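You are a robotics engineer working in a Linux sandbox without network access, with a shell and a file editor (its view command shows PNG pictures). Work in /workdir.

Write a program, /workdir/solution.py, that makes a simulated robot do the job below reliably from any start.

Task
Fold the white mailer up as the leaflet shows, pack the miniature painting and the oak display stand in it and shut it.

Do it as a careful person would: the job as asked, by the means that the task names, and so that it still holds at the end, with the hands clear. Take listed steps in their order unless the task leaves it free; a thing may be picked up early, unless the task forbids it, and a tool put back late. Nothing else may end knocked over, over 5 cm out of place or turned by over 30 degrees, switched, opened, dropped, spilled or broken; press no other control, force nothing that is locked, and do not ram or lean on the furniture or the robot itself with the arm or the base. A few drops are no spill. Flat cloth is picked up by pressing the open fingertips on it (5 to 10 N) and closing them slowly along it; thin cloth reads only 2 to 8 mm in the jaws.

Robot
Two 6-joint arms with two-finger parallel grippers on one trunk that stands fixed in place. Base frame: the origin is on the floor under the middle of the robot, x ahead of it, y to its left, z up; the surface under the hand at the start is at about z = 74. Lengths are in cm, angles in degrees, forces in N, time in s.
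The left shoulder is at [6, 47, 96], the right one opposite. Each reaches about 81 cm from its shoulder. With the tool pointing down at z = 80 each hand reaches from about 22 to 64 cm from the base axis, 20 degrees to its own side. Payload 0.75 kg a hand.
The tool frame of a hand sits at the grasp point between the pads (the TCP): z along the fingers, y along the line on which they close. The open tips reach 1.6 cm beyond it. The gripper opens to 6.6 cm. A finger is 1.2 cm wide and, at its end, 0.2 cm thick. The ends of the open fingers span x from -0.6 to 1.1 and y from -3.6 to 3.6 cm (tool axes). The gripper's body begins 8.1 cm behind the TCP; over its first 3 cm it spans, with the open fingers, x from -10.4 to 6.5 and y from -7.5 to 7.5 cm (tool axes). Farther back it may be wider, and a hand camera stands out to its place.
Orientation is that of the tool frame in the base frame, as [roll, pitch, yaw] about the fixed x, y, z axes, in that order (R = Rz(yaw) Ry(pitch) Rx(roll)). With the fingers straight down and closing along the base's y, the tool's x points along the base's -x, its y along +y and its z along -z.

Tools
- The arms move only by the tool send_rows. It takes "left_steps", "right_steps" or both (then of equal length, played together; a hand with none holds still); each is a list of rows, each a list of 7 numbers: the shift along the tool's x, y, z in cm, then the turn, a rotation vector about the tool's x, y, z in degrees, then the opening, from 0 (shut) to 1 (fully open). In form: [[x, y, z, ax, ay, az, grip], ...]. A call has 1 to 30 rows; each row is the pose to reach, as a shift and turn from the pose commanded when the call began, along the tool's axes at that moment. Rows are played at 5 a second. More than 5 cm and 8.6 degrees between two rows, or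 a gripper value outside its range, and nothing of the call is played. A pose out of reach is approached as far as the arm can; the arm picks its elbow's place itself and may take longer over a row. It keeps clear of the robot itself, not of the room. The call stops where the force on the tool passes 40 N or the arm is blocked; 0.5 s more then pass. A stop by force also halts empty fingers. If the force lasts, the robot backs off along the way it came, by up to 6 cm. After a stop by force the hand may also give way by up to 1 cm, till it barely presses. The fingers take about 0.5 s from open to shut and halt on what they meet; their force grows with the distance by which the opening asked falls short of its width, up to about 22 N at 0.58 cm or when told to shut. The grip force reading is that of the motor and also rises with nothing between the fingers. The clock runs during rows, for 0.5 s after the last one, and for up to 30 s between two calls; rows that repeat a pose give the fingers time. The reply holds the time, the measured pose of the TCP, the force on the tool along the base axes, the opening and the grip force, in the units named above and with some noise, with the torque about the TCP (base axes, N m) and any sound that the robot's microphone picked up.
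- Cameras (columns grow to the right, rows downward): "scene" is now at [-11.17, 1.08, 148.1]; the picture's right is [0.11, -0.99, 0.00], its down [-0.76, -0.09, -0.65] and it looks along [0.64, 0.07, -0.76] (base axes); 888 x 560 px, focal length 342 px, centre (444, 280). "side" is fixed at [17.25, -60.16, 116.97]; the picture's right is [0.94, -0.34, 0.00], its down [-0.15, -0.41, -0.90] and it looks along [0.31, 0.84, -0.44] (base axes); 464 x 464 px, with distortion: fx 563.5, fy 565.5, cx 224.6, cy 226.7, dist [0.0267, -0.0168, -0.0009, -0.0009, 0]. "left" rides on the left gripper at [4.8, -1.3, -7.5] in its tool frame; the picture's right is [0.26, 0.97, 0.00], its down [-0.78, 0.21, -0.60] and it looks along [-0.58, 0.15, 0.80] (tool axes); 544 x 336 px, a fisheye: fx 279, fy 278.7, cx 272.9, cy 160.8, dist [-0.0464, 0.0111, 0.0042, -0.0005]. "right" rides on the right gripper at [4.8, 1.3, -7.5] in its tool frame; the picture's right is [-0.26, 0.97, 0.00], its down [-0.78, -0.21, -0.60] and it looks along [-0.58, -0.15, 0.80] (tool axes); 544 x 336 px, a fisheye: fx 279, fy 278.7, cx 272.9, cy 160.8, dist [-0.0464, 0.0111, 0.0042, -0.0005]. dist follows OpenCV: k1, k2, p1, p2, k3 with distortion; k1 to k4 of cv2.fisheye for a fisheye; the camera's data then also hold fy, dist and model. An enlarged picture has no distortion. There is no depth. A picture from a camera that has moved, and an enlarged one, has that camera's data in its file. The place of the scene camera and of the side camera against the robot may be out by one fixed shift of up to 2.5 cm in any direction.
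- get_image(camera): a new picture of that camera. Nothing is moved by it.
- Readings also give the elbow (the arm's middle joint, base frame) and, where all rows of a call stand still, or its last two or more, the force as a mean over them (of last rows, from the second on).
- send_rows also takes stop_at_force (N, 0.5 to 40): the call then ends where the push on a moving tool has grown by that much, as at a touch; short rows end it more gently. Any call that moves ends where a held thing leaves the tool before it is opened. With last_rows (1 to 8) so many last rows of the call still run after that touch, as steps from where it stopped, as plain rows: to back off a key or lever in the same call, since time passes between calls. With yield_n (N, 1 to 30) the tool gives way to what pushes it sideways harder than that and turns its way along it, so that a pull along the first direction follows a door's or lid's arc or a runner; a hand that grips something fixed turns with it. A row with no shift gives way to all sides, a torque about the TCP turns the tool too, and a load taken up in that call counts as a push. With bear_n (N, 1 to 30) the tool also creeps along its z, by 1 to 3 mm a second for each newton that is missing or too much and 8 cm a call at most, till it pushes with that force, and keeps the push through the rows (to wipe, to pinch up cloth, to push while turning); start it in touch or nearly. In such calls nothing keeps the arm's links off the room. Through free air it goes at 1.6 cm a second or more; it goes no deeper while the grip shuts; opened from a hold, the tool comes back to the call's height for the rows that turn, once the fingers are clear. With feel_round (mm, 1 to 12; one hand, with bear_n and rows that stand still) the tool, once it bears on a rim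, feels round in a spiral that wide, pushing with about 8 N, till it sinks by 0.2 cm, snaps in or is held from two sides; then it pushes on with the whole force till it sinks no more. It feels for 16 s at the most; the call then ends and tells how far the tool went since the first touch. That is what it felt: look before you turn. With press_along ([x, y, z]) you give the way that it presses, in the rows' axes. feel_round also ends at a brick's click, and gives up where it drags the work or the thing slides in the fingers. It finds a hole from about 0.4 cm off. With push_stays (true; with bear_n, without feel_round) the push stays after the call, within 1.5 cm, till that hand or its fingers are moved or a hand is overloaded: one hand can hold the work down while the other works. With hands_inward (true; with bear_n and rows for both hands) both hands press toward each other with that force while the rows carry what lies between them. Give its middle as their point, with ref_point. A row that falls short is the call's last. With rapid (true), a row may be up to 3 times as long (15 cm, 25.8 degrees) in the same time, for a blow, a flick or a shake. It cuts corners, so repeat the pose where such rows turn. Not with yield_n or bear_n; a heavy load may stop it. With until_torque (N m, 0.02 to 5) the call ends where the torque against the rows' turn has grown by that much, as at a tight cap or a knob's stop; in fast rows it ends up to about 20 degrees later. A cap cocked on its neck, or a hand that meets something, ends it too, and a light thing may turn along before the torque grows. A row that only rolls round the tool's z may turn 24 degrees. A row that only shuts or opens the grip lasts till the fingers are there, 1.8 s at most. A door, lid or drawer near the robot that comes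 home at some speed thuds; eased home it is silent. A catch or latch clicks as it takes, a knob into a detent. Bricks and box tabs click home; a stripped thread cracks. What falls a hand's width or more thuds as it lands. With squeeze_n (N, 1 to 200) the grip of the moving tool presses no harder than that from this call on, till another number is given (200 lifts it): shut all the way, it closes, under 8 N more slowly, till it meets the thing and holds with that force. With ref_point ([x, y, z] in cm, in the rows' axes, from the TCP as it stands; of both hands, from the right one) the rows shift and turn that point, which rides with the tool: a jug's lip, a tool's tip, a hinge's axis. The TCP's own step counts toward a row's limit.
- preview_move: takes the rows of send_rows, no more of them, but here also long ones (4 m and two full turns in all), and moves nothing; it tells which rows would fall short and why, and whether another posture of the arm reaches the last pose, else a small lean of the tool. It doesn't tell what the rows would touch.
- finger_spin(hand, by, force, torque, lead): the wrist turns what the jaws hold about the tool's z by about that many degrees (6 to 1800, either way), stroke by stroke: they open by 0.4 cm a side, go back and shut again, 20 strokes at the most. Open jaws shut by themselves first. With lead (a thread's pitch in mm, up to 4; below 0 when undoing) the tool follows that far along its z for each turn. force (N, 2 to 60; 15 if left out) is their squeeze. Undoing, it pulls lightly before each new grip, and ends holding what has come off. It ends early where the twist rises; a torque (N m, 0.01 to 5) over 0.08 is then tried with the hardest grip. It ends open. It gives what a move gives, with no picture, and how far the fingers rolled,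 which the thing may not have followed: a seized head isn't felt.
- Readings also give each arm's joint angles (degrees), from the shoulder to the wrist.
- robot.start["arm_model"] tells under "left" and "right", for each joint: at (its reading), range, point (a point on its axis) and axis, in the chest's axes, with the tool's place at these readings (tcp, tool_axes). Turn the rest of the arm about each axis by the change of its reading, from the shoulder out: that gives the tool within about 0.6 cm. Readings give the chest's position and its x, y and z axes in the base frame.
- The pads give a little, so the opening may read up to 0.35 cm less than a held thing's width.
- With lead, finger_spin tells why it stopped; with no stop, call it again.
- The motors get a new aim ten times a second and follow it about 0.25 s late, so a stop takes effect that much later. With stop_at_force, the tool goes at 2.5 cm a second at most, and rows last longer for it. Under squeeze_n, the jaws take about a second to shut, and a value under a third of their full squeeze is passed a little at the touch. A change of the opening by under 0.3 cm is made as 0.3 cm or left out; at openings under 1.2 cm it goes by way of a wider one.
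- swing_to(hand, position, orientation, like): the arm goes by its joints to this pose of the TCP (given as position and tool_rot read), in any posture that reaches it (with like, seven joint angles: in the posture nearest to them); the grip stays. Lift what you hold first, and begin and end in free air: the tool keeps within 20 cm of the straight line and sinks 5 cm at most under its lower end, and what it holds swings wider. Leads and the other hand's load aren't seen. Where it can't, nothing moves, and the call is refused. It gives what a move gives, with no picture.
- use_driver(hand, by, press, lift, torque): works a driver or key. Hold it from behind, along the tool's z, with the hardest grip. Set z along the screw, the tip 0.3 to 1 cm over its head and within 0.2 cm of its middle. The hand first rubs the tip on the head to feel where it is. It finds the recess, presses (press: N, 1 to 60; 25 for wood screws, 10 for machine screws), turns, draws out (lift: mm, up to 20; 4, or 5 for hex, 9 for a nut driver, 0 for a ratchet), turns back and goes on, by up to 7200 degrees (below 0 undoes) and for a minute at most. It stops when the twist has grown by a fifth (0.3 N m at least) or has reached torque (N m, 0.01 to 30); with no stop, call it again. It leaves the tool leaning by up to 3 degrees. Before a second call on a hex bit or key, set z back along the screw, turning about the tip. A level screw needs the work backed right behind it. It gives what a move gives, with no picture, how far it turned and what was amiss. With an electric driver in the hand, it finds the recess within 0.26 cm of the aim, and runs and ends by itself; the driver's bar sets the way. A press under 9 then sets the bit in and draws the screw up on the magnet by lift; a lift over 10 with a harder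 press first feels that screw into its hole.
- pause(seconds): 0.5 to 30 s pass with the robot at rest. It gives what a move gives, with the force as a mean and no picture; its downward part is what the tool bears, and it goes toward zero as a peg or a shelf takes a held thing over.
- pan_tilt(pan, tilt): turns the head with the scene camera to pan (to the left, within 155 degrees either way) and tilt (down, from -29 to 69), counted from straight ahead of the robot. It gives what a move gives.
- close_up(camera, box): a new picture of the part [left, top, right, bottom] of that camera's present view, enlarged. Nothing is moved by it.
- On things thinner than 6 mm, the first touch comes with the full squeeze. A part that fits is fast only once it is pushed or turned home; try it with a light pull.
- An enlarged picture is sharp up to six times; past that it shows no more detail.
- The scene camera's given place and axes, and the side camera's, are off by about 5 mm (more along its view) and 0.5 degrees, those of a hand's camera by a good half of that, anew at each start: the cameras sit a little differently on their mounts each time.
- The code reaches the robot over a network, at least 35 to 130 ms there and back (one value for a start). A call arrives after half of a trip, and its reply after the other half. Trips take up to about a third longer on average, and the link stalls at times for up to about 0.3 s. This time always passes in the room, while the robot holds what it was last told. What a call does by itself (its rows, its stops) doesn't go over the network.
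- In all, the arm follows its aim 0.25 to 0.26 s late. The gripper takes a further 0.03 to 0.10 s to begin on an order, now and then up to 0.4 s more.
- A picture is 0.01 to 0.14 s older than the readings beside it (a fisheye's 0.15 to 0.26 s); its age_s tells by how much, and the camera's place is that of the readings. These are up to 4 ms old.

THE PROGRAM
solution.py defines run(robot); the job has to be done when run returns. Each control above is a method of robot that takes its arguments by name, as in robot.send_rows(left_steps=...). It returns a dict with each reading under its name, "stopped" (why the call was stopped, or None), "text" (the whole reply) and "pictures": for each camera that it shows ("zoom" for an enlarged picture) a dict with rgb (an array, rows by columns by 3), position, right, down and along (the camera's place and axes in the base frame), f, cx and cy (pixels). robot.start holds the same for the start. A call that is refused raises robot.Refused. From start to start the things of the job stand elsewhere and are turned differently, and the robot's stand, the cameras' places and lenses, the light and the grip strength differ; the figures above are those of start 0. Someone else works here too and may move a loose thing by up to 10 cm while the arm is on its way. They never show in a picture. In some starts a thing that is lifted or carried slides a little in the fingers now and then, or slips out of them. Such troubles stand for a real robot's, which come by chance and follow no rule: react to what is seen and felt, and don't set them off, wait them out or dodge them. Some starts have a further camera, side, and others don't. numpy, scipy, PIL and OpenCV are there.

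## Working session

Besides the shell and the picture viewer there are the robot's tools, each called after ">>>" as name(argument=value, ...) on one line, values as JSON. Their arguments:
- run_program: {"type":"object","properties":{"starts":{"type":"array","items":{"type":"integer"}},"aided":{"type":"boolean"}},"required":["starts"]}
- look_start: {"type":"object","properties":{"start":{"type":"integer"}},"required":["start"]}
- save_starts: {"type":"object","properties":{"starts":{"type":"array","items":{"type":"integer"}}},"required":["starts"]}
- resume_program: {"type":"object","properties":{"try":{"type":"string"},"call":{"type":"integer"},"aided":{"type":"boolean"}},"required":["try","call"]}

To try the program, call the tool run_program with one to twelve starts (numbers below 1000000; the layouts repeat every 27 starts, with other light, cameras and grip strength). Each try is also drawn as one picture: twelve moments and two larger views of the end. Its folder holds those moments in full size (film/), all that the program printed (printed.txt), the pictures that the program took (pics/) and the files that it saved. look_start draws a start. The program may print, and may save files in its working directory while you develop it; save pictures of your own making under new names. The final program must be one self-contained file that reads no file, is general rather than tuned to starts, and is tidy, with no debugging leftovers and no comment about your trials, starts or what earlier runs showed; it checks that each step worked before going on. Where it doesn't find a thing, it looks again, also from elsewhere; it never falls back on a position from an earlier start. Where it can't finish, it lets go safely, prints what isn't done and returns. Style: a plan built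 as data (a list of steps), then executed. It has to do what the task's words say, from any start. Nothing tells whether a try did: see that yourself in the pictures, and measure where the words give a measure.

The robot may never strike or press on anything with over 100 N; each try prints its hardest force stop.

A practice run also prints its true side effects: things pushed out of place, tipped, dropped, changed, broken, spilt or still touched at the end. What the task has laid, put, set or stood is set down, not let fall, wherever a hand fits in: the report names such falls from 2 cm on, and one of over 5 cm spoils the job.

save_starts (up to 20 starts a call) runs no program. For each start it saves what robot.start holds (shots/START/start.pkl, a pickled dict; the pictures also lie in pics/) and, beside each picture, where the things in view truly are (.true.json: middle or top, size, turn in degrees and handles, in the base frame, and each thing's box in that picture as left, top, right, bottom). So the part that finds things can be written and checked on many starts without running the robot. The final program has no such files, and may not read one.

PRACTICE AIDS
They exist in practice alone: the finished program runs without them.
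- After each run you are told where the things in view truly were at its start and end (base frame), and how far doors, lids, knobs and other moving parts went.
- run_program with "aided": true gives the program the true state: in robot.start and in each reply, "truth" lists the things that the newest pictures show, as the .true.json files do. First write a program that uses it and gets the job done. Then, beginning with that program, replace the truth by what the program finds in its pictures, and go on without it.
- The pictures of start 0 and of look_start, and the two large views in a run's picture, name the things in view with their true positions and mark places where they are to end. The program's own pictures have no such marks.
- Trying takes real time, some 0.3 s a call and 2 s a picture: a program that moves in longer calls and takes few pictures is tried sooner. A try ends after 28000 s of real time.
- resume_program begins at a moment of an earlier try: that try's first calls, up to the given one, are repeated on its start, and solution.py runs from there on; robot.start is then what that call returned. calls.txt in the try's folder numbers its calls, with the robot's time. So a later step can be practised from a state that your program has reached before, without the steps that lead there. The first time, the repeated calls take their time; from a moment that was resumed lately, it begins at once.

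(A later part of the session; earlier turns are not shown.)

>>> run_program(starts=[1071,1183,1239,241,274,1295,58,1267,1043,305,213,181], aided=true)

```text
start 1071: the program ran to its end; ended at 871 s after 442 calls; force stops 0; side effects: none; picture: runs/079_start1071/film.png
truly, at the start (base frame, cm): white mailer middle [28.9, 15.0, 74.1], turned -122.0 degrees; miniature painting middle [32.8, 42.5, 74.9], turned 77.0 degrees; white mailer inside top [29.3, 14.8, 74.3], turned -122.0 degrees; oak display stand middle [41.1, -13.1, 74.8], turned 19.0 degrees; white mailer left inner wall middle [39.0, 30.9, 74.1], turned to 0.0 degrees (shut 90.0, open 0.0); white mailer left wall top middle [37.3, 28.2, 74.1], turned to 0.0 degrees (shut 90.0, open 0.0); white mailer left outer wall middle [35.5, 25.4, 74.1], turned to -0.0 degrees (shut 90.0, open 0.0); white mailer left front ear middle [27.9, 29.3, 74.1], turned to -0.0 degrees (shut 90.0, open 0.0); white mailer right back ear middle [30.0, 0.8, 74.1], turned to 0.0 degrees (shut 90.0, open 0.0); white mailer left back ear middle [42.2, 20.2, 74.1], turned to 0.0 degrees (shut 90.0, open 0.0); white mailer right outer wall middle [22.4, 4.6, 74.1], turned to -0.0 degrees (shut 90.0, open 0.0); white mailer right wall top middle [20.6, 1.8, 74.1], turned to 0.0 degrees (shut 90.0, open 0.0); white mailer right lid wing middle [37.9, -2.9, 74.1], turned to 0.0 degrees (shut 90.0, open 0.0); white mailer right inner wall middle [18.9, -0.9, 74.1], turned to 0.0 degrees (shut 90.0, open 0.0); white mailer back wall middle [36.2, 10.4, 74.1], turned to -0.0 degrees (shut 90.0, open 0.0); white mailer lid middle [43.3, 5.9, 74.1], turned to -0.0 degrees (shut 90.0, open 0.0)
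truly, at the end (base frame, cm): white mailer middle [37.8, 4.4, 74.1], turned -85.0 degrees; miniature painting middle [41.2, 49.8, 74.9], turned 1.0 degrees; white mailer inside top [38.2, 4.4, 74.3], turned -85.0 degrees; oak display stand middle [48.1, -24.9, 74.8], turned 1.0 degrees; white mailer left lid wing middle [43.2, 15.2, 85.6], turned to -2.5 degrees (shut 90.0, open 0.0); white mailer right inner wall middle [39.3, -14.1, 75.4], turned to 23.6 degrees (shut 90.0, open 0.0); white mailer left wall top middle [37.0, 13.4, 80.1], turned to 81.1 degrees (shut 90.0, open 0.0); white mailer right lid wing middle [44.8, -5.4, 85.6], turned to 0.1 degrees (shut 90.0, open 0.0); white mailer left outer wall middle [37.0, 13.7, 77.1], turned to 89.6 degrees (shut 90.0, open 0.0); white mailer left inner wall middle [37.1, 13.0, 77.3], turned to 98.1 degrees (shut 90.0, open 0.0); white mailer left back ear middle [40.3, 13.6, 77.1], turned to 89.5 degrees (shut 90.0, open 0.0); white mailer left front ear middle [33.8, 13.1, 77.1], turned to 89.5 degrees (shut 90.0, open 0.0); white mailer right wall top middle [39.1, -11.2, 74.2], turned to 0.1 degrees (shut 90.0, open 0.0); paint rag middle [48.6, -49.8, 92.3], its own corners [[48.4, -51.4, 91.4], [41.8, -59.9, 91.1], [35.6, -44.0, 91.6], [59.3, -41.1, 91.3]], 49% lying open; white mailer right front ear middle [35.3, -5.0, 77.1], turned to 85.9 degrees (shut 90.0, open 0.0); white mailer right outer wall middle [38.8, -7.9, 74.2], turned to 0.5 degrees (shut 90.0, open 0.0)
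truly, parts that move: white mailer left inner wall turns from 90 (shut) to 0 (open) degrees: 0 at the start, 0 to 109.8 on the way, 98.1 at the end; white mailer left wall top turns from 90 (shut) to 0 (open) degrees: 0 at the start, -0.3 to 97.9 on the way, 81.1 at the end; white mailer left outer wall turns from 90 (shut) to 0 (open) degrees: -0 at the start, -0.1 to 90.4 on the way, 89.6 at the end; white mailer left front ear turns from 90 (shut) to 0 (open) degrees: -0 at the start, -6.7 to 143.5 on the way, 89.5 at the end; white mailer right back ear turns from 90 (shut) to 0 (open) degrees: 0 at the start, -1.3 to 138.9 on the way, 82.7 at the end; white mailer left back ear turns from 90 (shut) to 0 (open) degrees: 0 at the start, -5 to 140 on the way, 89.5 at the end; white mailer right outer wall turns from 90 (shut) to 0 (open) degrees: -0 at the start, -0 to 0.9 on the way, 0.5 at the end; white mailer right wall top turns from 90 (shut) to 0 (open) degrees: 0 at the start, -0.1 to 0.4 on the way, 0.1 at the end
All done.

start 1183: the program ran to its end; ended at 916 s after 482 calls; force stops 0; side effects: none; picture: runs/079_start1183/film.png
truly, at the start (base frame, cm): white mailer middle [32.5, 12.2, 74.1], turned -95.0 degrees; miniature painting middle [48.7, 51.2, 74.9], turned -148.0 degrees; white mailer inside top [32.9, 12.2, 74.3], turned -95.0 degrees; oak display stand middle [41.1, -14.8, 74.8], turned -143.0 degrees; white mailer right outer wall middle [31.3, 0.0, 74.1], turned to -0.0 degrees (shut 90.0, open 0.0); white mailer right wall top middle [31.0, -3.3, 74.1], turned to 0.0 degrees (shut 90.0, open 0.0); white mailer right back ear middle [39.8, 0.0, 74.1], turned to 0.0 degrees (shut 90.0, open 0.0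); white mailer right inner wall middle [30.7, -6.5, 74.1], turned to 0.0 degrees (shut 90.0, open 0.0); white mailer right front ear middle [23.0, 1.6, 74.1], turned to -0.0 degrees (shut 90.0, open 0.0); white mailer right lid wing middle [48.6, 0.3, 74.1], turned to 0.0 degrees (shut 90.0, open 0.0); white mailer back wall middle [41.1, 11.4, 74.1], turned to -0.0 degrees (shut 90.0, open 0.0); white mailer left inner wall middle [34.3, 31.0, 74.1], turned to 0.0 degrees (shut 90.0, open 0.0); white mailer front wall middle [24.0, 13.0, 74.1], turned to 0.0 degrees (shut 90.0, open 0.0); white mailer lid middle [49.5, 10.6, 74.1], turned to -0.0 degrees (shut 90.0, open 0.0); white mailer left wall top middle [34.0, 27.7, 74.1], turned to 0.0 degrees (shut 90.0, open 0.0); white mailer left back ear middle [42.0, 22.9, 74.1], turned to 0.0 degrees (shut 90.0, open 0.0)
truly, at the end (base frame, cm): white mailer middle [37.6, 4.0, 74.1], turned -83.0 degrees; miniature painting middle [41.4, 49.2, 74.9], turned 180.0 degrees; white mailer inside top [38.0, 4.0, 74.3], turned -83.0 degrees; oak display stand middle [47.3, -25.6, 74.8], turned 180.0 degrees; white mailer left lid wing middle [42.7, 15.0, 85.6], turned to -3.0 degrees (shut 90.0, open 0.0); white mailer right inner wall middle [39.8, -14.5, 75.4], turned to 23.9 degrees (shut 90.0, open 0.0); white mailer left wall top middle [36.5, 12.9, 80.1], turned to 80.2 degrees (shut 90.0, open 0.0); white mailer right lid wing middle [45.0, -5.6, 85.6], turned to 0.3 degrees (shut 90.0, open 0.0); white mailer left outer wall middle [36.5, 13.2, 77.1], turned to 89.6 degrees (shut 90.0, open 0.0); white mailer left back ear middle [39.8, 13.3, 77.1], turned to 89.5 degrees (shut 90.0, open 0.0); white mailer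 left inner wall middle [36.6, 12.5, 77.3], turned to 99.0 degrees (shut 90.0, open 0.0); white mailer right wall top middle [39.4, -11.5, 74.2], turned to 0.1 degrees (shut 90.0, open 0.0); white mailer left front ear middle [33.3, 12.5, 77.0], turned to 89.5 degrees (shut 90.0, open 0.0); white mailer right front ear middle [35.4, -5.5, 77.0], turned to 87.4 degrees (shut 90.0, open 0.0); white mailer right outer wall middle [39.0, -8.3, 74.2], turned to 0.5 degrees (shut 90.0, open 0.0); white mailer tuck flap middle [44.2, 4.7, 93.6], turned to 0.1 degrees (shut 90.0, open 0.0)
truly, parts that move: white mailer right outer wall turns from 90 (shut) to 0 (open) degrees: -0 at the start, -0.1 to 0.7 on the way, 0.5 at the end; white mailer right wall top turns from 90 (shut) to 0 (open) degrees: 0 at the start, -0.1 to 0.3 on the way, 0.1 at the end; white mailer right back ear turns from 90 (shut) to 0 (open) degrees: 0 at the start, -1.2 to 139.4 on the way, 83 at the end; white mailer right inner wall turns from 90 (shut) to 0 (open) degrees: 0 at the start, 0 to 52.9 on the way, 23.9 at the end; white mailer right front ear turns from 90 (shut) to 0 (open) degrees: -0 at the start, -6.9 to 146.6 on the way, 87.4 at the end; white mailer right lid wing turns from 90 (shut) to 0 (open) degrees: 0 at the start, 0 to 0.3 on the way, 0.3 at the end; white mailer back wall turns from 90 (shut) to 0 (open) degrees: -0 at the start, -0 to 140 on the way, 87.3 at the end; white mailer left inner wall turns from 90 (shut) to 0 (open) degrees: 0 at the start, 0 to 109.2 on the way, 99 at the end
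All done.

start 1239: the program ran to its end; ended at 821 s after 430 calls; force stops 0; side effects: none; picture: runs/079_start1239/film.png
truly, at the start (base frame, cm): white mailer middle [33.0, 15.9, 74.1], turned -119.0 degrees; miniature painting middle [39.3, 50.3, 74.9], turned 8.0 degrees; white mailer inside top [33.4, 15.8, 74.3], turned -119.0 degrees; oak display stand middle [35.1, -12.1, 74.8], turned 159.0 degrees; white mailer right outer wall middle [27.1, 5.2, 74.1], turned to -0.0 degrees (shut 90.0, open 0.0); white mailer right wall top middle [25.5, 2.3, 74.1], turned to 0.0 degrees (shut 90.0, open 0.0); white mailer right inner wall middle [24.0, -0.6, 74.1], turned to 0.0 degrees (shut 90.0, open 0.0); white mailer right back ear middle [34.9, 1.8, 74.1], turned to 0.0 degrees (shut 90.0, open 0.0); white mailer right front ear middle [20.1, 9.9, 74.1], turned to -0.0 degrees (shut 90.0, open 0.0); white mailer left inner wall middle [42.0, 32.5, 74.1], turned to 0.0 degrees (shut 90.0, open 0.0); white mailer back wall middle [40.6, 11.8, 74.1], turned to -0.0 degrees (shut 90.0, open 0.0); white mailer right lid wing middle [43.1, -1.4, 74.1], turned to 0.0 degrees (shut 90.0, open 0.0); white mailer left wall top middle [40.5, 29.6, 74.1], turned to 0.0 degrees (shut 90.0, open 0.0); white mailer front wall middle [25.5, 20.1, 74.1], turned to 0.0 degrees (shut 90.0, open 0.0); white mailer left outer wall middle [38.9, 26.7, 74.1], turned to -0.0 degrees (shut 90.0, open 0.0); white mailer left front ear middle [31.1, 30.1, 74.1], turned to -0.0 degrees (shut 90.0, open 0.0)
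truly, at the end (base frame, cm): white mailer middle [37.6, 3.5, 74.1], turned -87.0 degrees; miniature painting middle [42.1, 49.2, 74.9], turned -2.0 degrees; white mailer inside top [38.0, 3.5, 74.3], turned -87.0 degrees; oak display stand middle [47.8, -25.4, 74.8], turned -180.0 degrees; white mailer left lid wing middle [43.5, 14.2, 85.6], turned to -2.4 degrees (shut 90.0, open 0.0); white mailer right inner wall middle [38.5, -15.0, 75.4], turned to 23.6 degrees (shut 90.0, open 0.0); white mailer left wall top middle [37.2, 12.5, 80.1], turned to 80.5 degrees (shut 90.0, open 0.0); white mailer right lid wing middle [44.4, -6.5, 85.6], turned to 0.5 degrees (shut 90.0, open 0.0); white mailer left outer wall middle [37.2, 12.9, 77.1], turned to 89.6 degrees (shut 90.0, open 0.0); white mailer right wall top middle [38.4, -12.0, 74.2], turned to 0.1 degrees (shut 90.0, open 0.0); white mailer left inner wall middle [37.2, 12.2, 77.3], turned to 98.7 degrees (shut 90.0, open 0.0); white mailer left front ear middle [33.9, 12.4, 77.1], turned to 89.5 degrees (shut 90.0, open 0.0); white mailer left back ear middle [40.5, 12.7, 77.1], turned to 89.5 degrees (shut 90.0, open 0.0); white mailer right outer wall middle [38.2, -8.8, 74.2], turned to 0.5 degrees (shut 90.0, open 0.0); white mailer right front ear middle [34.8, -5.8, 77.1], turned to 86.0 degrees (shut 90.0, open 0.0); white mailer right back ear middle [41.4, -5.7, 77.1], turned to 81.3 degrees (shut 90.0, open 0.0)
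truly, parts that move: white mailer right outer wall turns from 90 (shut) to 0 (open) degrees: -0 at the start, -0 to 0.8 on the way, 0.5 at the end; white mailer right wall top turns from 90 (shut) to 0 (open) degrees: 0 at the start, -0.1 to 0.3 on the way, 0.1 at the end; white mailer right inner wall turns from 90 (shut) to 0 (open) degrees: 0 at the start, 0 to 52.7 on the way, 23.6 at the end; white mailer right back ear turns from 90 (shut) to 0 (open) degrees: 0 at the start, -1.3 to 136.8 on the way, 81.3 at the end; white mailer right front ear turns from 90 (shut) to 0 (open) degrees: -0 at the start, -6.7 to 144.2 on the way, 86 at the end; white mailer left inner wall turns from 90 (shut) to 0 (open) degrees: 0 at the start, 0 to 109.7 on the way, 98.7 at the end; white mailer back wall turns from 90 (shut) to 0 (open) degrees: -0 at the start, -0 to 139 on the way, 87.2 at the end; white mailer right lid wing turns from 90 (shut) to 0 (open) degrees: 0 at the start, 0 to 0.5 on the way, 0.5 at the end
All done.

start 241: the program ran to its end; ended at 848 s after 459 calls; force stops 0; side effects: none; picture: runs/079_start241/film.png
truly, at the start (base frame, cm): white mailer middle [37.2, 8.6, 74.1], turned -58.0 degrees; miniature painting middle [35.9, 40.5, 74.9], turned -13.0 degrees; white mailer inside top [37.5, 8.8, 74.3], turned -58.0 degrees; oak display stand middle [31.2, -18.1, 74.8], turned 98.0 degrees; white mailer front wall middle [29.9, 4.0, 74.1], turned to 0.0 degrees (shut 90.0, open 0.0); white mailer right front ear middle [36.1, -5.7, 74.1], turned to -0.0 degrees (shut 90.0, open 0.0); white mailer left back ear middle [38.2, 22.8, 74.1], turned to 0.0 degrees (shut 90.0, open 0.0); white mailer right outer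 wall middle [43.7, -1.9, 74.1], turned to -0.0 degrees (shut 90.0, open 0.0); white mailer left lid wing middle [46.2, 26.4, 74.1], turned to 0.0 degrees (shut 90.0, open 0.0); white mailer left inner wall middle [27.2, 24.5, 74.1], turned to 0.0 degrees (shut 90.0, open 0.0); white mailer left wall top middle [28.9, 21.8, 74.1], turned to 0.0 degrees (shut 90.0, open 0.0); white mailer left front ear middle [23.9, 13.8, 74.1], turned to -0.0 degrees (shut 90.0, open 0.0); white mailer left outer wall middle [30.6, 19.0, 74.1], turned to -0.0 degrees (shut 90.0, open 0.0); white mailer right wall top middle [45.4, -4.7, 74.1], turned to 0.0 degrees (shut 90.0, open 0.0); white mailer right inner wall middle [47.1, -7.4, 74.1], turned to 0.0 degrees (shut 90.0, open 0.0); white mailer back wall middle [44.5, 13.1, 74.1], turned to -0.0 degrees (shut 90.0, open 0.0)
truly, at the end (base frame, cm): white mailer middle [37.3, 3.7, 74.1], turned -85.0 degrees; miniature painting middle [42.1, 48.9, 74.9], turned -3.0 degrees; white mailer inside top [37.7, 3.7, 74.3], turned -85.0 degrees; oak display stand middle [47.9, -25.7, 74.8], turned 180.0 degrees; white mailer left lid wing middle [42.5, 14.6, 85.6], turned to -3.6 degrees (shut 90.0, open 0.0); white mailer right inner wall middle [39.0, -14.8, 75.4], turned to 23.9 degrees (shut 90.0, open 0.0); white mailer left wall top middle [36.5, 12.7, 80.1], turned to 79.5 degrees (shut 90.0, open 0.0); white mailer right lid wing middle [44.3, -6.1, 85.6], turned to 0.1 degrees (shut 90.0, open 0.0); white mailer left outer wall middle [36.4, 13.0, 77.1], turned to 89.6 degrees (shut 90.0, open 0.0); white mailer left back ear middle [39.7, 13.0, 77.1], turned to 89.5 degrees (shut 90.0, open 0.0); white mailer left inner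 wall middle [36.5, 12.3, 77.3], turned to 99.7 degrees (shut 90.0, open 0.0); white mailer left front ear middle [33.3, 12.4, 77.0], turned to 89.5 degrees (shut 90.0, open 0.0); white mailer right wall top middle [38.8, -11.8, 74.2], turned to 0.1 degrees (shut 90.0, open 0.0); white mailer tuck flap middle [43.6, 4.3, 93.6], turned to 0.1 degrees (shut 90.0, open 0.0); white mailer right outer wall middle [38.5, -8.5, 74.2], turned to 0.1 degrees (shut 90.0, open 0.0); white mailer right front ear middle [35.0, -5.7, 77.0], turned to 87.6 degrees (shut 90.0, open 0.0)
truly, parts that move: white mailer front wall turns from 90 (shut) to 0 (open) degrees: 0 at the start, 0 to 139.2 on the way, 89.1 at the end; white mailer right front ear turns from 90 (shut) to 0 (open) degrees: -0 at the start, -6.5 to 146.8 on the way, 87.6 at the end; white mailer left back ear turns from 90 (shut) to 0 (open) degrees: 0 at the start, -6.2 to 138.1 on the way, 89.5 at the end; white mailer right outer wall turns from 90 (shut) to 0 (open) degrees: -0 at the start, -0 to 0.2 on the way, 0.1 at the end; white mailer left lid wing turns from 90 (shut) to 0 (open) degrees: 0 at the start, -23.9 to 39.4 on the way, -3.6 at the end; white mailer left inner wall turns from 90 (shut) to 0 (open) degrees: 0 at the start, 0 to 110 on the way, 99.7 at the end; white mailer left wall top turns from 90 (shut) to 0 (open) degrees: 0 at the start, -0.2 to 97.5 on the way, 79.5 at the end; white mailer left front ear turns from 90 (shut) to 0 (open) degrees: -0 at the start, -6.5 to 142.6 on the way, 89.5 at the end
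Try 1 to move the stand clear of the folding: the oak display stand is not where it was
All done.

start 274: the program ran to its end; ended at 843 s after 446 calls; force stops 0; side effects: none; picture: runs/079_start274/film.png
truly, at the start (base frame, cm): white mailer middle [36.2, 12.9, 74.1], turned -126.0 degrees; miniature painting middle [35.5, 42.6, 74.9], turned -35.0 degrees; white mailer inside top [36.5, 12.7, 74.3], turned -126.0 degrees; oak display stand middle [43.8, -13.6, 74.8], turned -30.0 degrees; white mailer right wall top middle [27.1, 0.2, 74.1], turned to 0.0 degrees (shut 90.0, open 0.0); white mailer right outer wall middle [29.0, 2.9, 74.1], turned to -0.0 degrees (shut 90.0, open 0.0); white mailer right inner wall middle [25.2, -2.4, 74.1], turned to 0.0 degrees (shut 90.0, open 0.0); white mailer right back ear middle [36.4, -1.4, 74.1], turned to 0.0 degrees (shut 90.0, open 0.0); white mailer left front ear middle [36.0, 27.2, 74.1], turned to -0.0 degrees (shut 90.0, open 0.0); white mailer left inner wall middle [47.2, 28.2, 74.1], turned to 0.0 degrees (shut 90.0, open 0.0); white mailer right front ear middle [22.6, 8.5, 74.1], turned to -0.0 degrees (shut 90.0, open 0.0); white mailer left wall top middle [45.3, 25.6, 74.1], turned to 0.0 degrees (shut 90.0, open 0.0); white mailer left outer wall middle [43.4, 22.9, 74.1], turned to -0.0 degrees (shut 90.0, open 0.0); white mailer right lid wing middle [44.1, -5.5, 74.1], turned to 0.0 degrees (shut 90.0, open 0.0); white mailer back wall middle [43.2, 7.9, 74.1], turned to -0.0 degrees (shut 90.0, open 0.0); white mailer front wall middle [29.2, 17.9, 74.1], turned to 0.0 degrees (shut 90.0, open 0.0)
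truly, at the end (base frame, cm): white mailer middle [38.3, 4.3, 74.1], turned -87.0 degrees; miniature painting middle [42.0, 49.5, 74.9], turned -1.0 degrees; white mailer inside top [38.7, 4.3, 74.3], turned -87.0 degrees; oak display stand middle [47.9, -25.6, 74.8], turned 1.0 degrees; white mailer left lid wing middle [43.9, 15.0, 85.6], turned to -3.0 degrees (shut 90.0, open 0.0); white mailer left wall top middle [37.8, 13.3, 80.1], turned to 80.0 degrees (shut 90.0, open 0.0); white mailer right inner wall middle [39.2, -14.2, 75.4], turned to 23.5 degrees (shut 90.0, open 0.0); white mailer right lid wing middle [44.8, -5.8, 85.6], turned to 0.5 degrees (shut 90.0, open 0.0); white mailer left outer wall middle [37.8, 13.6, 77.1], turned to 89.6 degrees (shut 90.0, open 0.0); white mailer left front ear middle [34.5, 13.1, 77.1], turned to 89.5 degrees (shut 90.0, open 0.0); white mailer left inner wall middle [37.8, 12.9, 77.3], turned to 99.1 degrees (shut 90.0, open 0.0); white mailer left back ear middle [41.1, 13.5, 77.1], turned to 89.5 degrees (shut 90.0, open 0.0); white mailer right wall top middle [39.0, -11.3, 74.2], turned to 0.2 degrees (shut 90.0, open 0.0); white mailer tuck flap middle [44.5, 4.6, 93.6], turned to 0.1 degrees (shut 90.0, open 0.0); white mailer right front ear middle [35.4, -5.2, 77.1], turned to 82.4 degrees (shut 90.0, open 0.0); white mailer right outer wall middle [38.9, -8.0, 74.2], turned to 0.4 degrees (shut 90.0, open 0.0)
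truly, parts that move: white mailer right wall top turns from 90 (shut) to 0 (open) degrees: 0 at the start, -0.2 to 0.2 on the way, 0.2 at the end; white mailer right outer wall turns from 90 (shut) to 0 (open) degrees: -0 at the start, -0.1 to 0.7 on the way, 0.4 at the end; white mailer right inner wall turns from 90 (shut) to 0 (open) degrees: 0 at the start, 0 to 52.4 on the way, 23.5 at the end; white mailer right back ear turns from 90 (shut) to 0 (open) degrees: 0 at the start, -1.2 to 136.8 on the way, 81.3 at the end; white mailer left front ear turns from 90 (shut) to 0 (open) degrees: -0 at the start, -7 to 148.7 on the way, 89.5 at the end; white mailer left inner wall turns from 90 (shut) to 0 (open) degrees: 0 at the start, 0 to 106.9 on the way, 99.1 at the end; white mailer right front ear turns from 90 (shut) to 0 (open) degrees: -0 at the start, -7 to 138.7 on the way, 82.4 at the end; white mailer left wall top turns from 90 (shut) to 0 (open) degrees: 0 at the start, -0.2 to 98.1 on the way, 80 at the end
All done.

start 1295: the program ran to its end; ended at 901 s after 496 calls; force stops 0; side effects: none; picture: runs/079_start1295/film.png
truly, at the start (base frame, cm): white mailer middle [32.1, 15.6, 74.1], turned -105.0 degrees; miniature painting middle [34.7, 47.0, 74.9], turned -89.0 degrees; white mailer inside top [32.5, 15.5, 74.3], turned -105.0 degrees; oak display stand middle [47.3, -10.4, 74.8], turned -176.0 degrees; white mailer right back ear middle [37.4, 2.3, 74.1], turned to 0.0 degrees (shut 90.0, open 0.0); white mailer right wall top middle [28.2, 0.5, 74.1], turned to 0.0 degrees (shut 90.0, open 0.0); white mailer right inner wall middle [27.4, -2.6, 74.1], turned to 0.0 degrees (shut 90.0, open 0.0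); white mailer right outer wall middle [29.0, 3.7, 74.1], turned to -0.0 degrees (shut 90.0, open 0.0); white mailer right lid wing middle [46.1, 1.2, 74.1], turned to 0.0 degrees (shut 90.0, open 0.0); white mailer back wall middle [40.5, 13.4, 74.1], turned to -0.0 degrees (shut 90.0, open 0.0); white mailer right front ear middle [21.0, 6.6, 74.1], turned to -0.0 degrees (shut 90.0, open 0.0); white mailer lid middle [48.6, 11.3, 74.1], turned to -0.0 degrees (shut 90.0, open 0.0); white mailer left inner wall middle [36.9, 33.8, 74.1], turned to 0.0 degrees (shut 90.0, open 0.0); white mailer left wall top middle [36.1, 30.7, 74.1], turned to 0.0 degrees (shut 90.0, open 0.0); white mailer front wall middle [23.8, 17.8, 74.1], turned to 0.0 degrees (shut 90.0, open 0.0); white mailer left outer wall middle [35.3, 27.5, 74.1], turned to -0.0 degrees (shut 90.0, open 0.0)
truly, at the end (base frame, cm): white mailer middle [38.3, 4.0, 74.1], turned -83.0 degrees; miniature painting middle [41.8, 49.2, 74.9], turned 1.0 degrees; white mailer inside top [38.7, 4.1, 74.3], turned -83.0 degrees; oak display stand middle [48.2, -25.5, 74.8], turned -178.0 degrees; white mailer left lid wing middle [43.3, 15.1, 85.6], turned to -2.1 degrees (shut 90.0, open 0.0); white mailer left wall top middle [37.2, 13.0, 80.1], turned to 80.3 degrees (shut 90.0, open 0.0); white mailer right inner wall middle [40.6, -14.4, 75.4], turned to 23.4 degrees (shut 90.0, open 0.0); white mailer left outer wall middle [37.2, 13.3, 77.1], turned to 89.6 degrees (shut 90.0, open 0.0); white mailer right lid wing middle [45.7, -5.5, 85.6], turned to 0.0 degrees (shut 90.0, open 0.0); white mailer left back ear middle [40.5, 13.4, 77.1], turned to 89.5 degrees (shut 90.0, open 0.0); white mailer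 left inner wall middle [37.3, 12.6, 77.3], turned to 98.9 degrees (shut 90.0, open 0.0); white mailer left front ear middle [34.0, 12.6, 77.1], turned to 89.5 degrees (shut 90.0, open 0.0); white mailer right wall top middle [40.2, -11.4, 74.2], turned to 0.1 degrees (shut 90.0, open 0.0); white mailer right front ear middle [36.2, -5.5, 77.1], turned to 84.2 degrees (shut 90.0, open 0.0); white mailer tuck flap middle [44.9, 4.8, 93.6], turned to 0.1 degrees (shut 90.0, open 0.0); white mailer right outer wall middle [39.8, -8.2, 74.2], turned to 0.3 degrees (shut 90.0, open 0.0)
truly, parts that move: white mailer right back ear turns from 90 (shut) to 0 (open) degrees: 0 at the start, -1.2 to 138 on the way, 82.1 at the end; white mailer right wall top turns from 90 (shut) to 0 (open) degrees: 0 at the start, -0.1 to 0.9 on the way, 0.1 at the end; white mailer right inner wall turns from 90 (shut) to 0 (open) degrees: 0 at the start, 0 to 52.2 on the way, 23.4 at the end; white mailer right outer wall turns from 90 (shut) to 0 (open) degrees: -0 at the start, -0 to 0.3 on the way, 0.3 at the end; white mailer right lid wing turns from 90 (shut) to 0 (open) degrees: 0 at the start, 0 to 0 on the way, 0 at the end; white mailer back wall turns from 90 (shut) to 0 (open) degrees: -0 at the start, -0 to 138 on the way, 87.4 at the end; white mailer right front ear turns from 90 (shut) to 0 (open) degrees: -0 at the start, -6.7 to 141.3 on the way, 84.2 at the end; white mailer lid turns from 90 (shut) to 0 (open) degrees: -0 at the start, -3.3 to 4 on the way, -0.4 at the end
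All done.

start 58: the program ran to its end; ended at 841 s after 451 calls; force stops 0; side effects: none; picture: runs/079_start58/film.png
truly, at the start (base frame, cm): white mailer middle [36.2, 12.9, 74.1], turned -126.0 degrees; miniature painting middle [35.5, 42.6, 74.9], turned -35.0 degrees; white mailer inside top [36.5, 12.7, 74.3], turned -126.0 degrees; oak display stand middle [43.8, -13.6, 74.8], turned -30.0 degrees; white mailer left front ear middle [36.0, 27.2, 74.1], turned to -0.0 degrees (shut 90.0, open 0.0); white mailer left outer wall middle [43.4, 22.9, 74.1], turned to -0.0 degrees (shut 90.0, open 0.0); white mailer left wall top middle [45.3, 25.6, 74.1], turned to 0.0 degrees (shut 90.0, open 0.0); white mailer front wall middle [29.2, 17.9, 74.1], turned to 0.0 degrees (shut 90.0, open 0.0); white mailer left inner wall middle [47.2, 28.2, 74.1], turned to 0.0 degrees (shut 90.0, open 0.0); white mailer left back ear middle [49.8, 17.3, 74.1], turned to 0.0 degrees (shut 90.0, open 0.0); white mailer right wall top middle [27.1, 0.2, 74.1], turned to 0.0 degrees (shut 90.0, open 0.0); white mailer right inner wall middle [25.2, -2.4, 74.1], turned to 0.0 degrees (shut 90.0, open 0.0); white mailer right outer wall middle [29.0, 2.9, 74.1], turned to -0.0 degrees (shut 90.0, open 0.0); white mailer right back ear middle [36.4, -1.4, 74.1], turned to 0.0 degrees (shut 90.0, open 0.0); white mailer back wall middle [43.2, 7.9, 74.1], turned to -0.0 degrees (shut 90.0, open 0.0); white mailer right front ear middle [22.6, 8.5, 74.1], turned to -0.0 degrees (shut 90.0, open 0.0)
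truly, at the end (base frame, cm): white mailer middle [37.4, 4.5, 74.1], turned -86.0 degrees; miniature painting middle [42.1, 49.4, 74.9], turned 0.0 degrees; white mailer inside top [37.8, 4.5, 74.3], turned -86.0 degrees; oak display stand middle [48.0, -25.6, 74.8], turned 0.0 degrees; white mailer left lid wing middle [42.8, 15.3, 85.6], turned to -2.0 degrees (shut 90.0, open 0.0); white mailer left wall top middle [36.8, 13.5, 80.1], turned to 79.5 degrees (shut 90.0, open 0.0); white mailer right inner wall middle [38.8, -14.0, 75.4], turned to 23.7 degrees (shut 90.0, open 0.0); white mailer left outer wall middle [36.7, 13.8, 77.1], turned to 89.6 degrees (shut 90.0, open 0.0); white mailer left inner wall middle [36.8, 13.1, 77.3], turned to 99.7 degrees (shut 90.0, open 0.0); white mailer left back ear middle [40.0, 13.7, 77.0], turned to 89.5 degrees (shut 90.0, open 0.0); white mailer right lid wing middle [44.2, -5.4, 85.6], turned to 0.0 degrees (shut 90.0, open 0.0); white mailer left front ear middle [33.5, 13.3, 77.1], turned to 89.5 degrees (shut 90.0, open 0.0); white mailer right wall top middle [38.6, -11.0, 74.2], turned to 0.1 degrees (shut 90.0, open 0.0); white mailer tuck flap middle [43.8, 5.0, 93.6], turned to 0.1 degrees (shut 90.0, open 0.0); white mailer right outer wall middle [38.3, -7.8, 74.2], turned to 0.3 degrees (shut 90.0, open 0.0); paint rag middle [53.6, -49.8, 92.3], its own corners [[53.4, -51.4, 91.4], [46.9, -59.9, 91.1], [40.6, -43.9, 91.6], [64.3, -41.1, 91.3]], 49% lying open
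truly, parts that move: white mailer left front ear turns from 90 (shut) to 0 (open) degrees: -0 at the start, -6.7 to 143.3 on the way, 89.5 at the end; white mailer left outer wall turns from 90 (shut) to 0 (open) degrees: -0 at the start, -0 to 90.4 on the way, 89.6 at the end; white mailer left wall top turns from 90 (shut) to 0 (open) degrees: 0 at the start, -0.2 to 98.1 on the way, 79.5 at the end; white mailer front wall turns from 90 (shut) to 0 (open) degrees: 0 at the start, 0 to 139.6 on the way, 87.5 at the end; white mailer left inner wall turns from 90 (shut) to 0 (open) degrees: 0 at the start, 0 to 109.1 on the way, 99.7 at the end; white mailer left back ear turns from 90 (shut) to 0 (open) degrees: 0 at the start, -3 to 140 on the way, 89.5 at the end; white mailer right wall top turns from 90 (shut) to 0 (open) degrees: 0 at the start, 0 to 0.7 on the way, 0.1 at the end; white mailer right inner wall turns from 90 (shut) to 0 (open) degrees: 0 at the start, 0 to 52.1 on the way, 23.7 at the end
All done.

start 1267: the program ran to its end; ended at 964 s after 501 calls; force stops 0; side effects: none; picture: runs/079_start1267/film.png
truly, at the start (base frame, cm): white mailer middle [37.2, 8.6, 74.1], turned -58.0 degrees; miniature painting middle [35.9, 40.5, 74.9], turned -13.0 degrees; white mailer inside top [37.5, 8.8, 74.3], turned -58.0 degrees; oak display stand middle [31.2, -18.0, 74.8], turned 99.0 degrees; white mailer left back ear middle [38.2, 22.8, 74.1], turned to 0.0 degrees (shut 90.0, open 0.0); white mailer left inner wall middle [27.2, 24.5, 74.1], turned to 0.0 degrees (shut 90.0, open 0.0); white mailer left wall top middle [28.9, 21.8, 74.1], turned to 0.0 degrees (shut 90.0, open 0.0); white mailer left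 lid wing middle [46.2, 26.4, 74.1], turned to 0.0 degrees (shut 90.0, open 0.0); white mailer left outer wall middle [30.6, 19.0, 74.1], turned to -0.0 degrees (shut 90.0, open 0.0); white mailer front wall middle [29.9, 4.0, 74.1], turned to 0.0 degrees (shut 90.0, open 0.0); white mailer right front ear middle [36.1, -5.7, 74.1], turned to -0.0 degrees (shut 90.0, open 0.0); white mailer back wall middle [44.5, 13.1, 74.1], turned to -0.0 degrees (shut 90.0, open 0.0); white mailer left front ear middle [23.9, 13.8, 74.1], turned to -0.0 degrees (shut 90.0, open 0.0); white mailer lid middle [51.6, 17.6, 74.1], turned to -0.0 degrees (shut 90.0, open 0.0); white mailer right outer wall middle [43.7, -1.9, 74.1], turned to -0.0 degrees (shut 90.0, open 0.0); white mailer right wall top middle [45.4, -4.6, 74.1], turned to 0.0 degrees (shut 90.0, open 0.0)
truly, at the end (base frame, cm): white mailer middle [38.1, 2.7, 74.1], turned -86.0 degrees; miniature painting middle [42.0, 48.9, 74.9], turned -1.0 degrees; white mailer inside top [38.5, 2.7, 74.3], turned -86.0 degrees; oak display stand middle [47.8, -25.8, 74.8], turned -180.0 degrees; white mailer left lid wing middle [43.5, 13.5, 85.6], turned to -2.4 degrees (shut 90.0, open 0.0); white mailer right inner wall middle [39.4, -15.8, 75.4], turned to 24.0 degrees (shut 90.0, open 0.0); white mailer right lid wing middle [44.9, -7.2, 85.6], turned to 0.1 degrees (shut 90.0, open 0.0); white mailer left wall top middle [37.4, 11.7, 80.1], turned to 80.0 degrees (shut 90.0, open 0.0); white mailer right wall top middle [39.2, -12.8, 74.2], turned to 0.0 degrees (shut 90.0, open 0.0); white mailer left outer wall middle [37.4, 12.0, 77.1], turned to 89.6 degrees (shut 90.0, open 0.0); white mailer left inner wall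 middle [37.5, 11.3, 77.3], turned to 99.2 degrees (shut 90.0, open 0.0); white mailer left back ear middle [40.7, 11.9, 77.1], turned to 89.5 degrees (shut 90.0, open 0.0); white mailer left front ear middle [34.2, 11.5, 77.0], turned to 89.5 degrees (shut 90.0, open 0.0); white mailer right front ear middle [35.5, -6.8, 77.0], turned to 82.9 degrees (shut 90.0, open 0.0); white mailer right outer wall middle [38.9, -9.6, 74.2], turned to 0.1 degrees (shut 90.0, open 0.0); white mailer right back ear middle [42.0, -6.4, 77.1], turned to 81.2 degrees (shut 90.0, open 0.0)
truly, parts that move: white mailer left back ear turns from 90 (shut) to 0 (open) degrees: 0 at the start, -6.6 to 137.6 on the way, 89.5 at the end; white mailer left inner wall turns from 90 (shut) to 0 (open) degrees: 0 at the start, 0 to 109.2 on the way, 99.2 at the end; white mailer left wall top turns from 90 (shut) to 0 (open) degrees: 0 at the start, -0.2 to 97.9 on the way, 80 at the end; white mailer left lid wing turns from 90 (shut) to 0 (open) degrees: 0 at the start, -22.2 to 40.2 on the way, -2.4 at the end; white mailer left outer wall turns from 90 (shut) to 0 (open) degrees: -0 at the start, -0.1 to 90.4 on the way, 89.6 at the end; white mailer front wall turns from 90 (shut) to 0 (open) degrees: 0 at the start, 0 to 139.1 on the way, 89.3 at the end; white mailer right front ear turns from 90 (shut) to 0 (open) degrees: -0 at the start, -6.3 to 139.5 on the way, 82.9 at the end; white mailer back wall turns from 90 (shut) to 0 (open) degrees: -0 at the start, -0.1 to 139 on the way, 87.6 at the end
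Try 1 to lift the front wall off the table: the front is at 6 degrees
All done.

start 1043: the program ran to its end; ended at 853 s after 454 calls; force stops 0; side effects: none; picture: runs/079_start1043/film.png
truly, at the start (base frame, cm): white mailer middle [29.1, 8.7, 74.1], turned -112.0 degrees; miniature painting middle [42.1, 37.2, 74.9], turned -59.0 degrees; white mailer inside top [29.5, 8.6, 74.3], turned -112.0 degrees; oak display stand middle [38.9, -20.9, 74.8], turned -100.0 degrees; white mailer right back ear middle [32.8, -5.1, 74.1], turned to 0.0 degrees (shut 90.0, open 0.0); white mailer right lid wing middle [41.2, -7.2, 74.1], turned to 0.0 degrees (shut 90.0, open 0.0); white mailer right outer wall middle [24.6, -2.7, 74.1], turned to -0.0 degrees (shut 90.0, open 0.0); white mailer back wall middle [37.1, 5.6, 74.1], turned to -0.0 degrees (shut 90.0, open 0.0); white mailer right wall top middle [23.4, -5.8, 74.1], turned to 0.0 degrees (shut 90.0, open 0.0); white mailer lid middle [45.0, 2.5, 74.1], turned to -0.0 degrees (shut 90.0, open 0.0); white mailer right inner wall middle [22.2, -8.8, 74.1], turned to 0.0 degrees (shut 90.0, open 0.0); white mailer tuck flap middle [52.5, -0.5, 74.1], turned to -0.0 degrees (shut 90.0, open 0.0); white mailer left inner wall middle [36.0, 26.2, 74.1], turned to 0.0 degrees (shut 90.0, open 0.0); white mailer right front ear middle [17.0, 1.2, 74.1], turned to -0.0 degrees (shut 90.0, open 0.0); white mailer left wall top middle [34.8, 23.2, 74.1], turned to 0.0 degrees (shut 90.0, open 0.0); white mailer left outer wall middle [33.6, 20.2, 74.1], turned to -0.0 degrees (shut 90.0, open 0.0)
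truly, at the end (base frame, cm): white mailer middle [38.2, 5.0, 74.1], turned -88.0 degrees; miniature painting middle [42.5, 48.8, 74.9], turned -2.0 degrees; white mailer inside top [38.6, 5.0, 74.3], turned -88.0 degrees; oak display stand middle [48.1, -25.8, 74.8], turned -180.0 degrees; white mailer left lid wing middle [44.0, 15.6, 85.6], turned to -2.7 degrees (shut 90.0, open 0.0); white mailer left wall top middle [37.8, 14.0, 80.1], turned to 79.8 degrees (shut 90.0, open 0.0); white mailer right inner wall middle [39.0, -13.5, 75.3], turned to 23.2 degrees (shut 90.0, open 0.0); white mailer left outer wall middle [37.8, 14.4, 77.1], turned to 89.6 degrees (shut 90.0, open 0.0); white mailer left front ear middle [34.5, 13.9, 77.1], turned to 89.5 degrees (shut 90.0, open 0.0); white mailer left inner wall middle [37.8, 13.7, 77.3], turned to 99.4 degrees (shut 90.0, open 0.0); white mailer left back ear middle [41.1, 14.2, 77.1], turned to 89.5 degrees (shut 90.0, open 0.0); white mailer right lid wing middle [44.7, -5.1, 85.6], turned to 0.1 degrees (shut 90.0, open 0.0); white mailer right wall top middle [38.9, -10.5, 74.2], turned to 0.2 degrees (shut 90.0, open 0.0); white mailer tuck flap middle [44.6, 5.3, 93.6], turned to 0.1 degrees (shut 90.0, open 0.0); white mailer lid middle [44.3, 5.3, 85.5], turned to 0.4 degrees (shut 90.0, open 0.0); white mailer right outer wall middle [38.7, -7.3, 74.2], turned to 0.2 degrees (shut 90.0, open 0.0)
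truly, parts that move: white mailer right back ear turns from 90 (shut) to 0 (open) degrees: 0 at the start, -1.2 to 138.4 on the way, 82.4 at the end; white mailer right lid wing turns from 90 (shut) to 0 (open) degrees: 0 at the start, 0 to 0.1 on the way, 0.1 at the end; white mailer right outer wall turns from 90 (shut) to 0 (open) degrees: -0 at the start, -0.1 to 0.2 on the way, 0.2 at the end; white mailer back wall turns from 90 (shut) to 0 (open) degrees: -0 at the start, -0 to 138.4 on the way, 87.4 at the end; white mailer right wall top turns from 90 (shut) to 0 (open) degrees: 0 at the start, 0 to 1.2 on the way, 0.2 at the end; white mailer lid turns from 90 (shut) to 0 (open) degrees: -0 at the start, -1.2 to 4.6 on the way, 0.4 at the end; white mailer right inner wall turns from 90 (shut) to 0 (open) degrees: 0 at the start, 0 to 51.9 on the way, 23.2 at the end; white mailer tuck flap turns from 90 (shut) to 0 (open) degrees: -0 at the start, -0 to 0.1 on the way, 0.1 at the end
All done.

start 305: the program ran to its end; ended at 843 s after 429 calls; force stops 0; side effects: none; picture: runs/079_start305/film.png
truly, at the start (base frame, cm): white mailer middle [32.1, 16.2, 74.1], turned -125.0 degrees; miniature painting middle [40.9, 42.3, 74.9], turned -36.0 degrees; white mailer inside top [32.4, 15.9, 74.3], turned -125.0 degrees; oak display stand middle [49.3, -16.5, 74.8], turned -32.0 degrees; white mailer right back ear middle [32.5, 1.9, 74.1], turned to 0.0 degrees (shut 90.0, open 0.0); white mailer right wall top middle [23.2, 3.4, 74.1], turned to 0.0 degrees (shut 90.0, open 0.0); white mailer right outer wall middle [25.1, 6.1, 74.1], turned to -0.0 degrees (shut 90.0, open 0.0); white mailer right inner wall middle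 [21.4, 0.7, 74.1], turned to 0.0 degrees (shut 90.0, open 0.0); white mailer right lid wing middle [40.3, -2.1, 74.1], turned to 0.0 degrees (shut 90.0, open 0.0); white mailer back wall middle [39.2, 11.2, 74.1], turned to -0.0 degrees (shut 90.0, open 0.0); white mailer right front ear middle [18.6, 11.5, 74.1], turned to -0.0 degrees (shut 90.0, open 0.0); white mailer lid middle [46.1, 6.4, 74.1], turned to -0.0 degrees (shut 90.0, open 0.0); white mailer front wall middle [25.0, 21.0, 74.1], turned to 0.0 degrees (shut 90.0, open 0.0); white mailer left inner wall middle [42.8, 31.6, 74.1], turned to 0.0 degrees (shut 90.0, open 0.0); white mailer tuck flap middle [52.7, 1.8, 74.1], turned to -0.0 degrees (shut 90.0, open 0.0); white mailer left wall top middle [41.0, 29.0, 74.1], turned to 0.0 degrees (shut 90.0, open 0.0)
truly, at the end (base frame, cm): white mailer middle [37.5, 4.7, 74.1], turned -86.0 degrees; miniature painting middle [41.2, 50.2, 74.9], turned 0.0 degrees; white mailer inside top [37.9, 4.7, 74.3], turned -86.0 degrees; oak display stand middle [48.3, -24.8, 74.8], turned 1.0 degrees; white mailer left lid wing middle [42.5, 15.4, 85.6], turned to -2.8 degrees (shut 90.0, open 0.0); white mailer right inner wall middle [38.9, -13.8, 75.4], turned to 23.8 degrees (shut 90.0, open 0.0); white mailer left wall top middle [36.9, 13.7, 80.1], turned to 80.4 degrees (shut 90.0, open 0.0); white mailer right lid wing middle [43.9, -5.3, 85.6], turned to 0.4 degrees (shut 90.0, open 0.0); white mailer left outer wall middle [36.9, 14.0, 77.1], turned to 89.6 degrees (shut 90.0, open 0.0); white mailer left inner wall middle [36.9, 13.3, 77.3], turned to 98.8 degrees (shut 90.0, open 0.0); white mailer left front ear middle [33.6, 13.4, 77.1], turned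 to 89.5 degrees (shut 90.0, open 0.0); white mailer left back ear middle [40.0, 13.9, 77.0], turned to 89.5 degrees (shut 90.0, open 0.0); white mailer right wall top middle [38.7, -10.9, 74.2], turned to 0.1 degrees (shut 90.0, open 0.0); white mailer tuck flap middle [43.0, 5.1, 93.6], turned to 0.1 degrees (shut 90.0, open 0.0); white mailer right outer wall middle [38.5, -7.6, 74.2], turned to 0.5 degrees (shut 90.0, open 0.0); white mailer right front ear middle [35.0, -4.8, 77.1], turned to 83.1 degrees (shut 90.0, open 0.0)
truly, parts that move: white mailer right back ear turns from 90 (shut) to 0 (open) degrees: 0 at the start, -1.3 to 136.7 on the way, 81.3 at the end; white mailer right wall top turns from 90 (shut) to 0 (open) degrees: 0 at the start, -0.2 to 1.1 on the way, 0.1 at the end; white mailer right outer wall turns from 90 (shut) to 0 (open) degrees: -0 at the start, -0.1 to 0.9 on the way, 0.5 at the end; white mailer right inner wall turns from 90 (shut) to 0 (open) degrees: 0 at the start, 0 to 51.9 on the way, 23.8 at the end; white mailer right lid wing turns from 90 (shut) to 0 (open) degrees: 0 at the start, 0 to 0.5 on the way, 0.4 at the end; white mailer back wall turns from 90 (shut) to 0 (open) degrees: -0 at the start, -0 to 139.1 on the way, 90.2 at the end; white mailer right front ear turns from 90 (shut) to 0 (open) degrees: -0 at the start, -6.7 to 139.7 on the way, 83.1 at the end; white mailer lid turns from 90 (shut) to 0 (open) degrees: -0 at the start, -0.3 to 4.2 on the way, 0.3 at the end
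All done.

start 213: the program ran to its end; ended at 828 s after 428 calls; force stops 0; side effects: none; picture: runs/079_start213/film.png
truly, at the start (base frame, cm): white mailer middle [33.0, 15.9, 74.1], turned -119.0 degrees; miniature painting middle [39.3, 50.3, 74.9], turned 8.0 degrees; white mailer inside top [33.4, 15.8, 74.3], turned -119.0 degrees; oak display stand middle [35.1, -12.1, 74.8], turned 159.0 degrees; white mailer right outer wall middle [27.1, 5.2, 74.1], turned to -0.0 degrees (shut 90.0, open 0.0); white mailer right wall top middle [25.5, 2.3, 74.1], turned to 0.0 degrees (shut 90.0, open 0.0); white mailer right inner wall middle [24.0, -0.6, 74.1], turned to 0.0 degrees (shut 90.0, open 0.0); white mailer right back ear middle [34.9, 1.8, 74.1], turned to 0.0 degrees (shut 90.0, open 0.0); white mailer right front ear middle [20.1, 9.9, 74.1], turned to -0.0 degrees (shut 90.0, open 0.0); white mailer back wall middle [40.6, 11.8, 74.1], turned to -0.0 degrees (shut 90.0, open 0.0); white mailer right lid wing middle [43.1, -1.4, 74.1], turned to 0.0 degrees (shut 90.0, open 0.0); white mailer front wall middle [25.5, 20.1, 74.1], turned to 0.0 degrees (shut 90.0, open 0.0); white mailer lid middle [48.0, 7.8, 74.1], turned to -0.0 degrees (shut 90.0, open 0.0); white mailer left inner wall middle [42.0, 32.5, 74.1], turned to 0.0 degrees (shut 90.0, open 0.0); white mailer left front ear middle [31.1, 30.1, 74.1], turned to -0.0 degrees (shut 90.0, open 0.0); white mailer left wall top middle [40.5, 29.6, 74.1], turned to 0.0 degrees (shut 90.0, open 0.0)
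truly, at the end (base frame, cm): white mailer middle [37.7, 3.3, 74.1], turned -88.0 degrees; miniature painting middle [41.9, 49.2, 74.9], turned -1.0 degrees; white mailer inside top [38.1, 3.4, 74.3], turned -88.0 degrees; oak display stand middle [47.8, -25.7, 74.8], turned 179.0 degrees; white mailer left lid wing middle [43.6, 13.9, 85.6], turned to -2.4 degrees (shut 90.0, open 0.0); white mailer right inner wall middle [38.5, -15.2, 75.4], turned to 22.3 degrees (shut 90.0, open 0.0); white mailer left wall top middle [37.4, 12.4, 80.1], turned to 79.9 degrees (shut 90.0, open 0.0); white mailer right lid wing middle [44.3, -6.8, 85.6], turned to 0.1 degrees (shut 90.0, open 0.0); white mailer right wall top middle [38.4, -12.2, 74.2], turned to 0.2 degrees (shut 90.0, open 0.0); white mailer left outer wall middle [37.4, 12.7, 77.1], turned to 89.6 degrees (shut 90.0, open 0.0); white mailer left front ear middle [34.1, 12.2, 77.1], turned to 89.5 degrees (shut 90.0, open 0.0); white mailer left inner wall middle [37.4, 12.0, 77.3], turned to 99.3 degrees (shut 90.0, open 0.0); white mailer left back ear middle [40.7, 12.5, 77.1], turned to 89.5 degrees (shut 90.0, open 0.0); white mailer right outer wall middle [38.2, -8.9, 74.2], turned to 0.6 degrees (shut 90.0, open 0.0); white mailer right front ear middle [34.8, -5.9, 77.1], turned to 86.7 degrees (shut 90.0, open 0.0); white mailer right back ear middle [41.4, -6.0, 77.1], turned to 79.7 degrees (shut 90.0, open 0.0)
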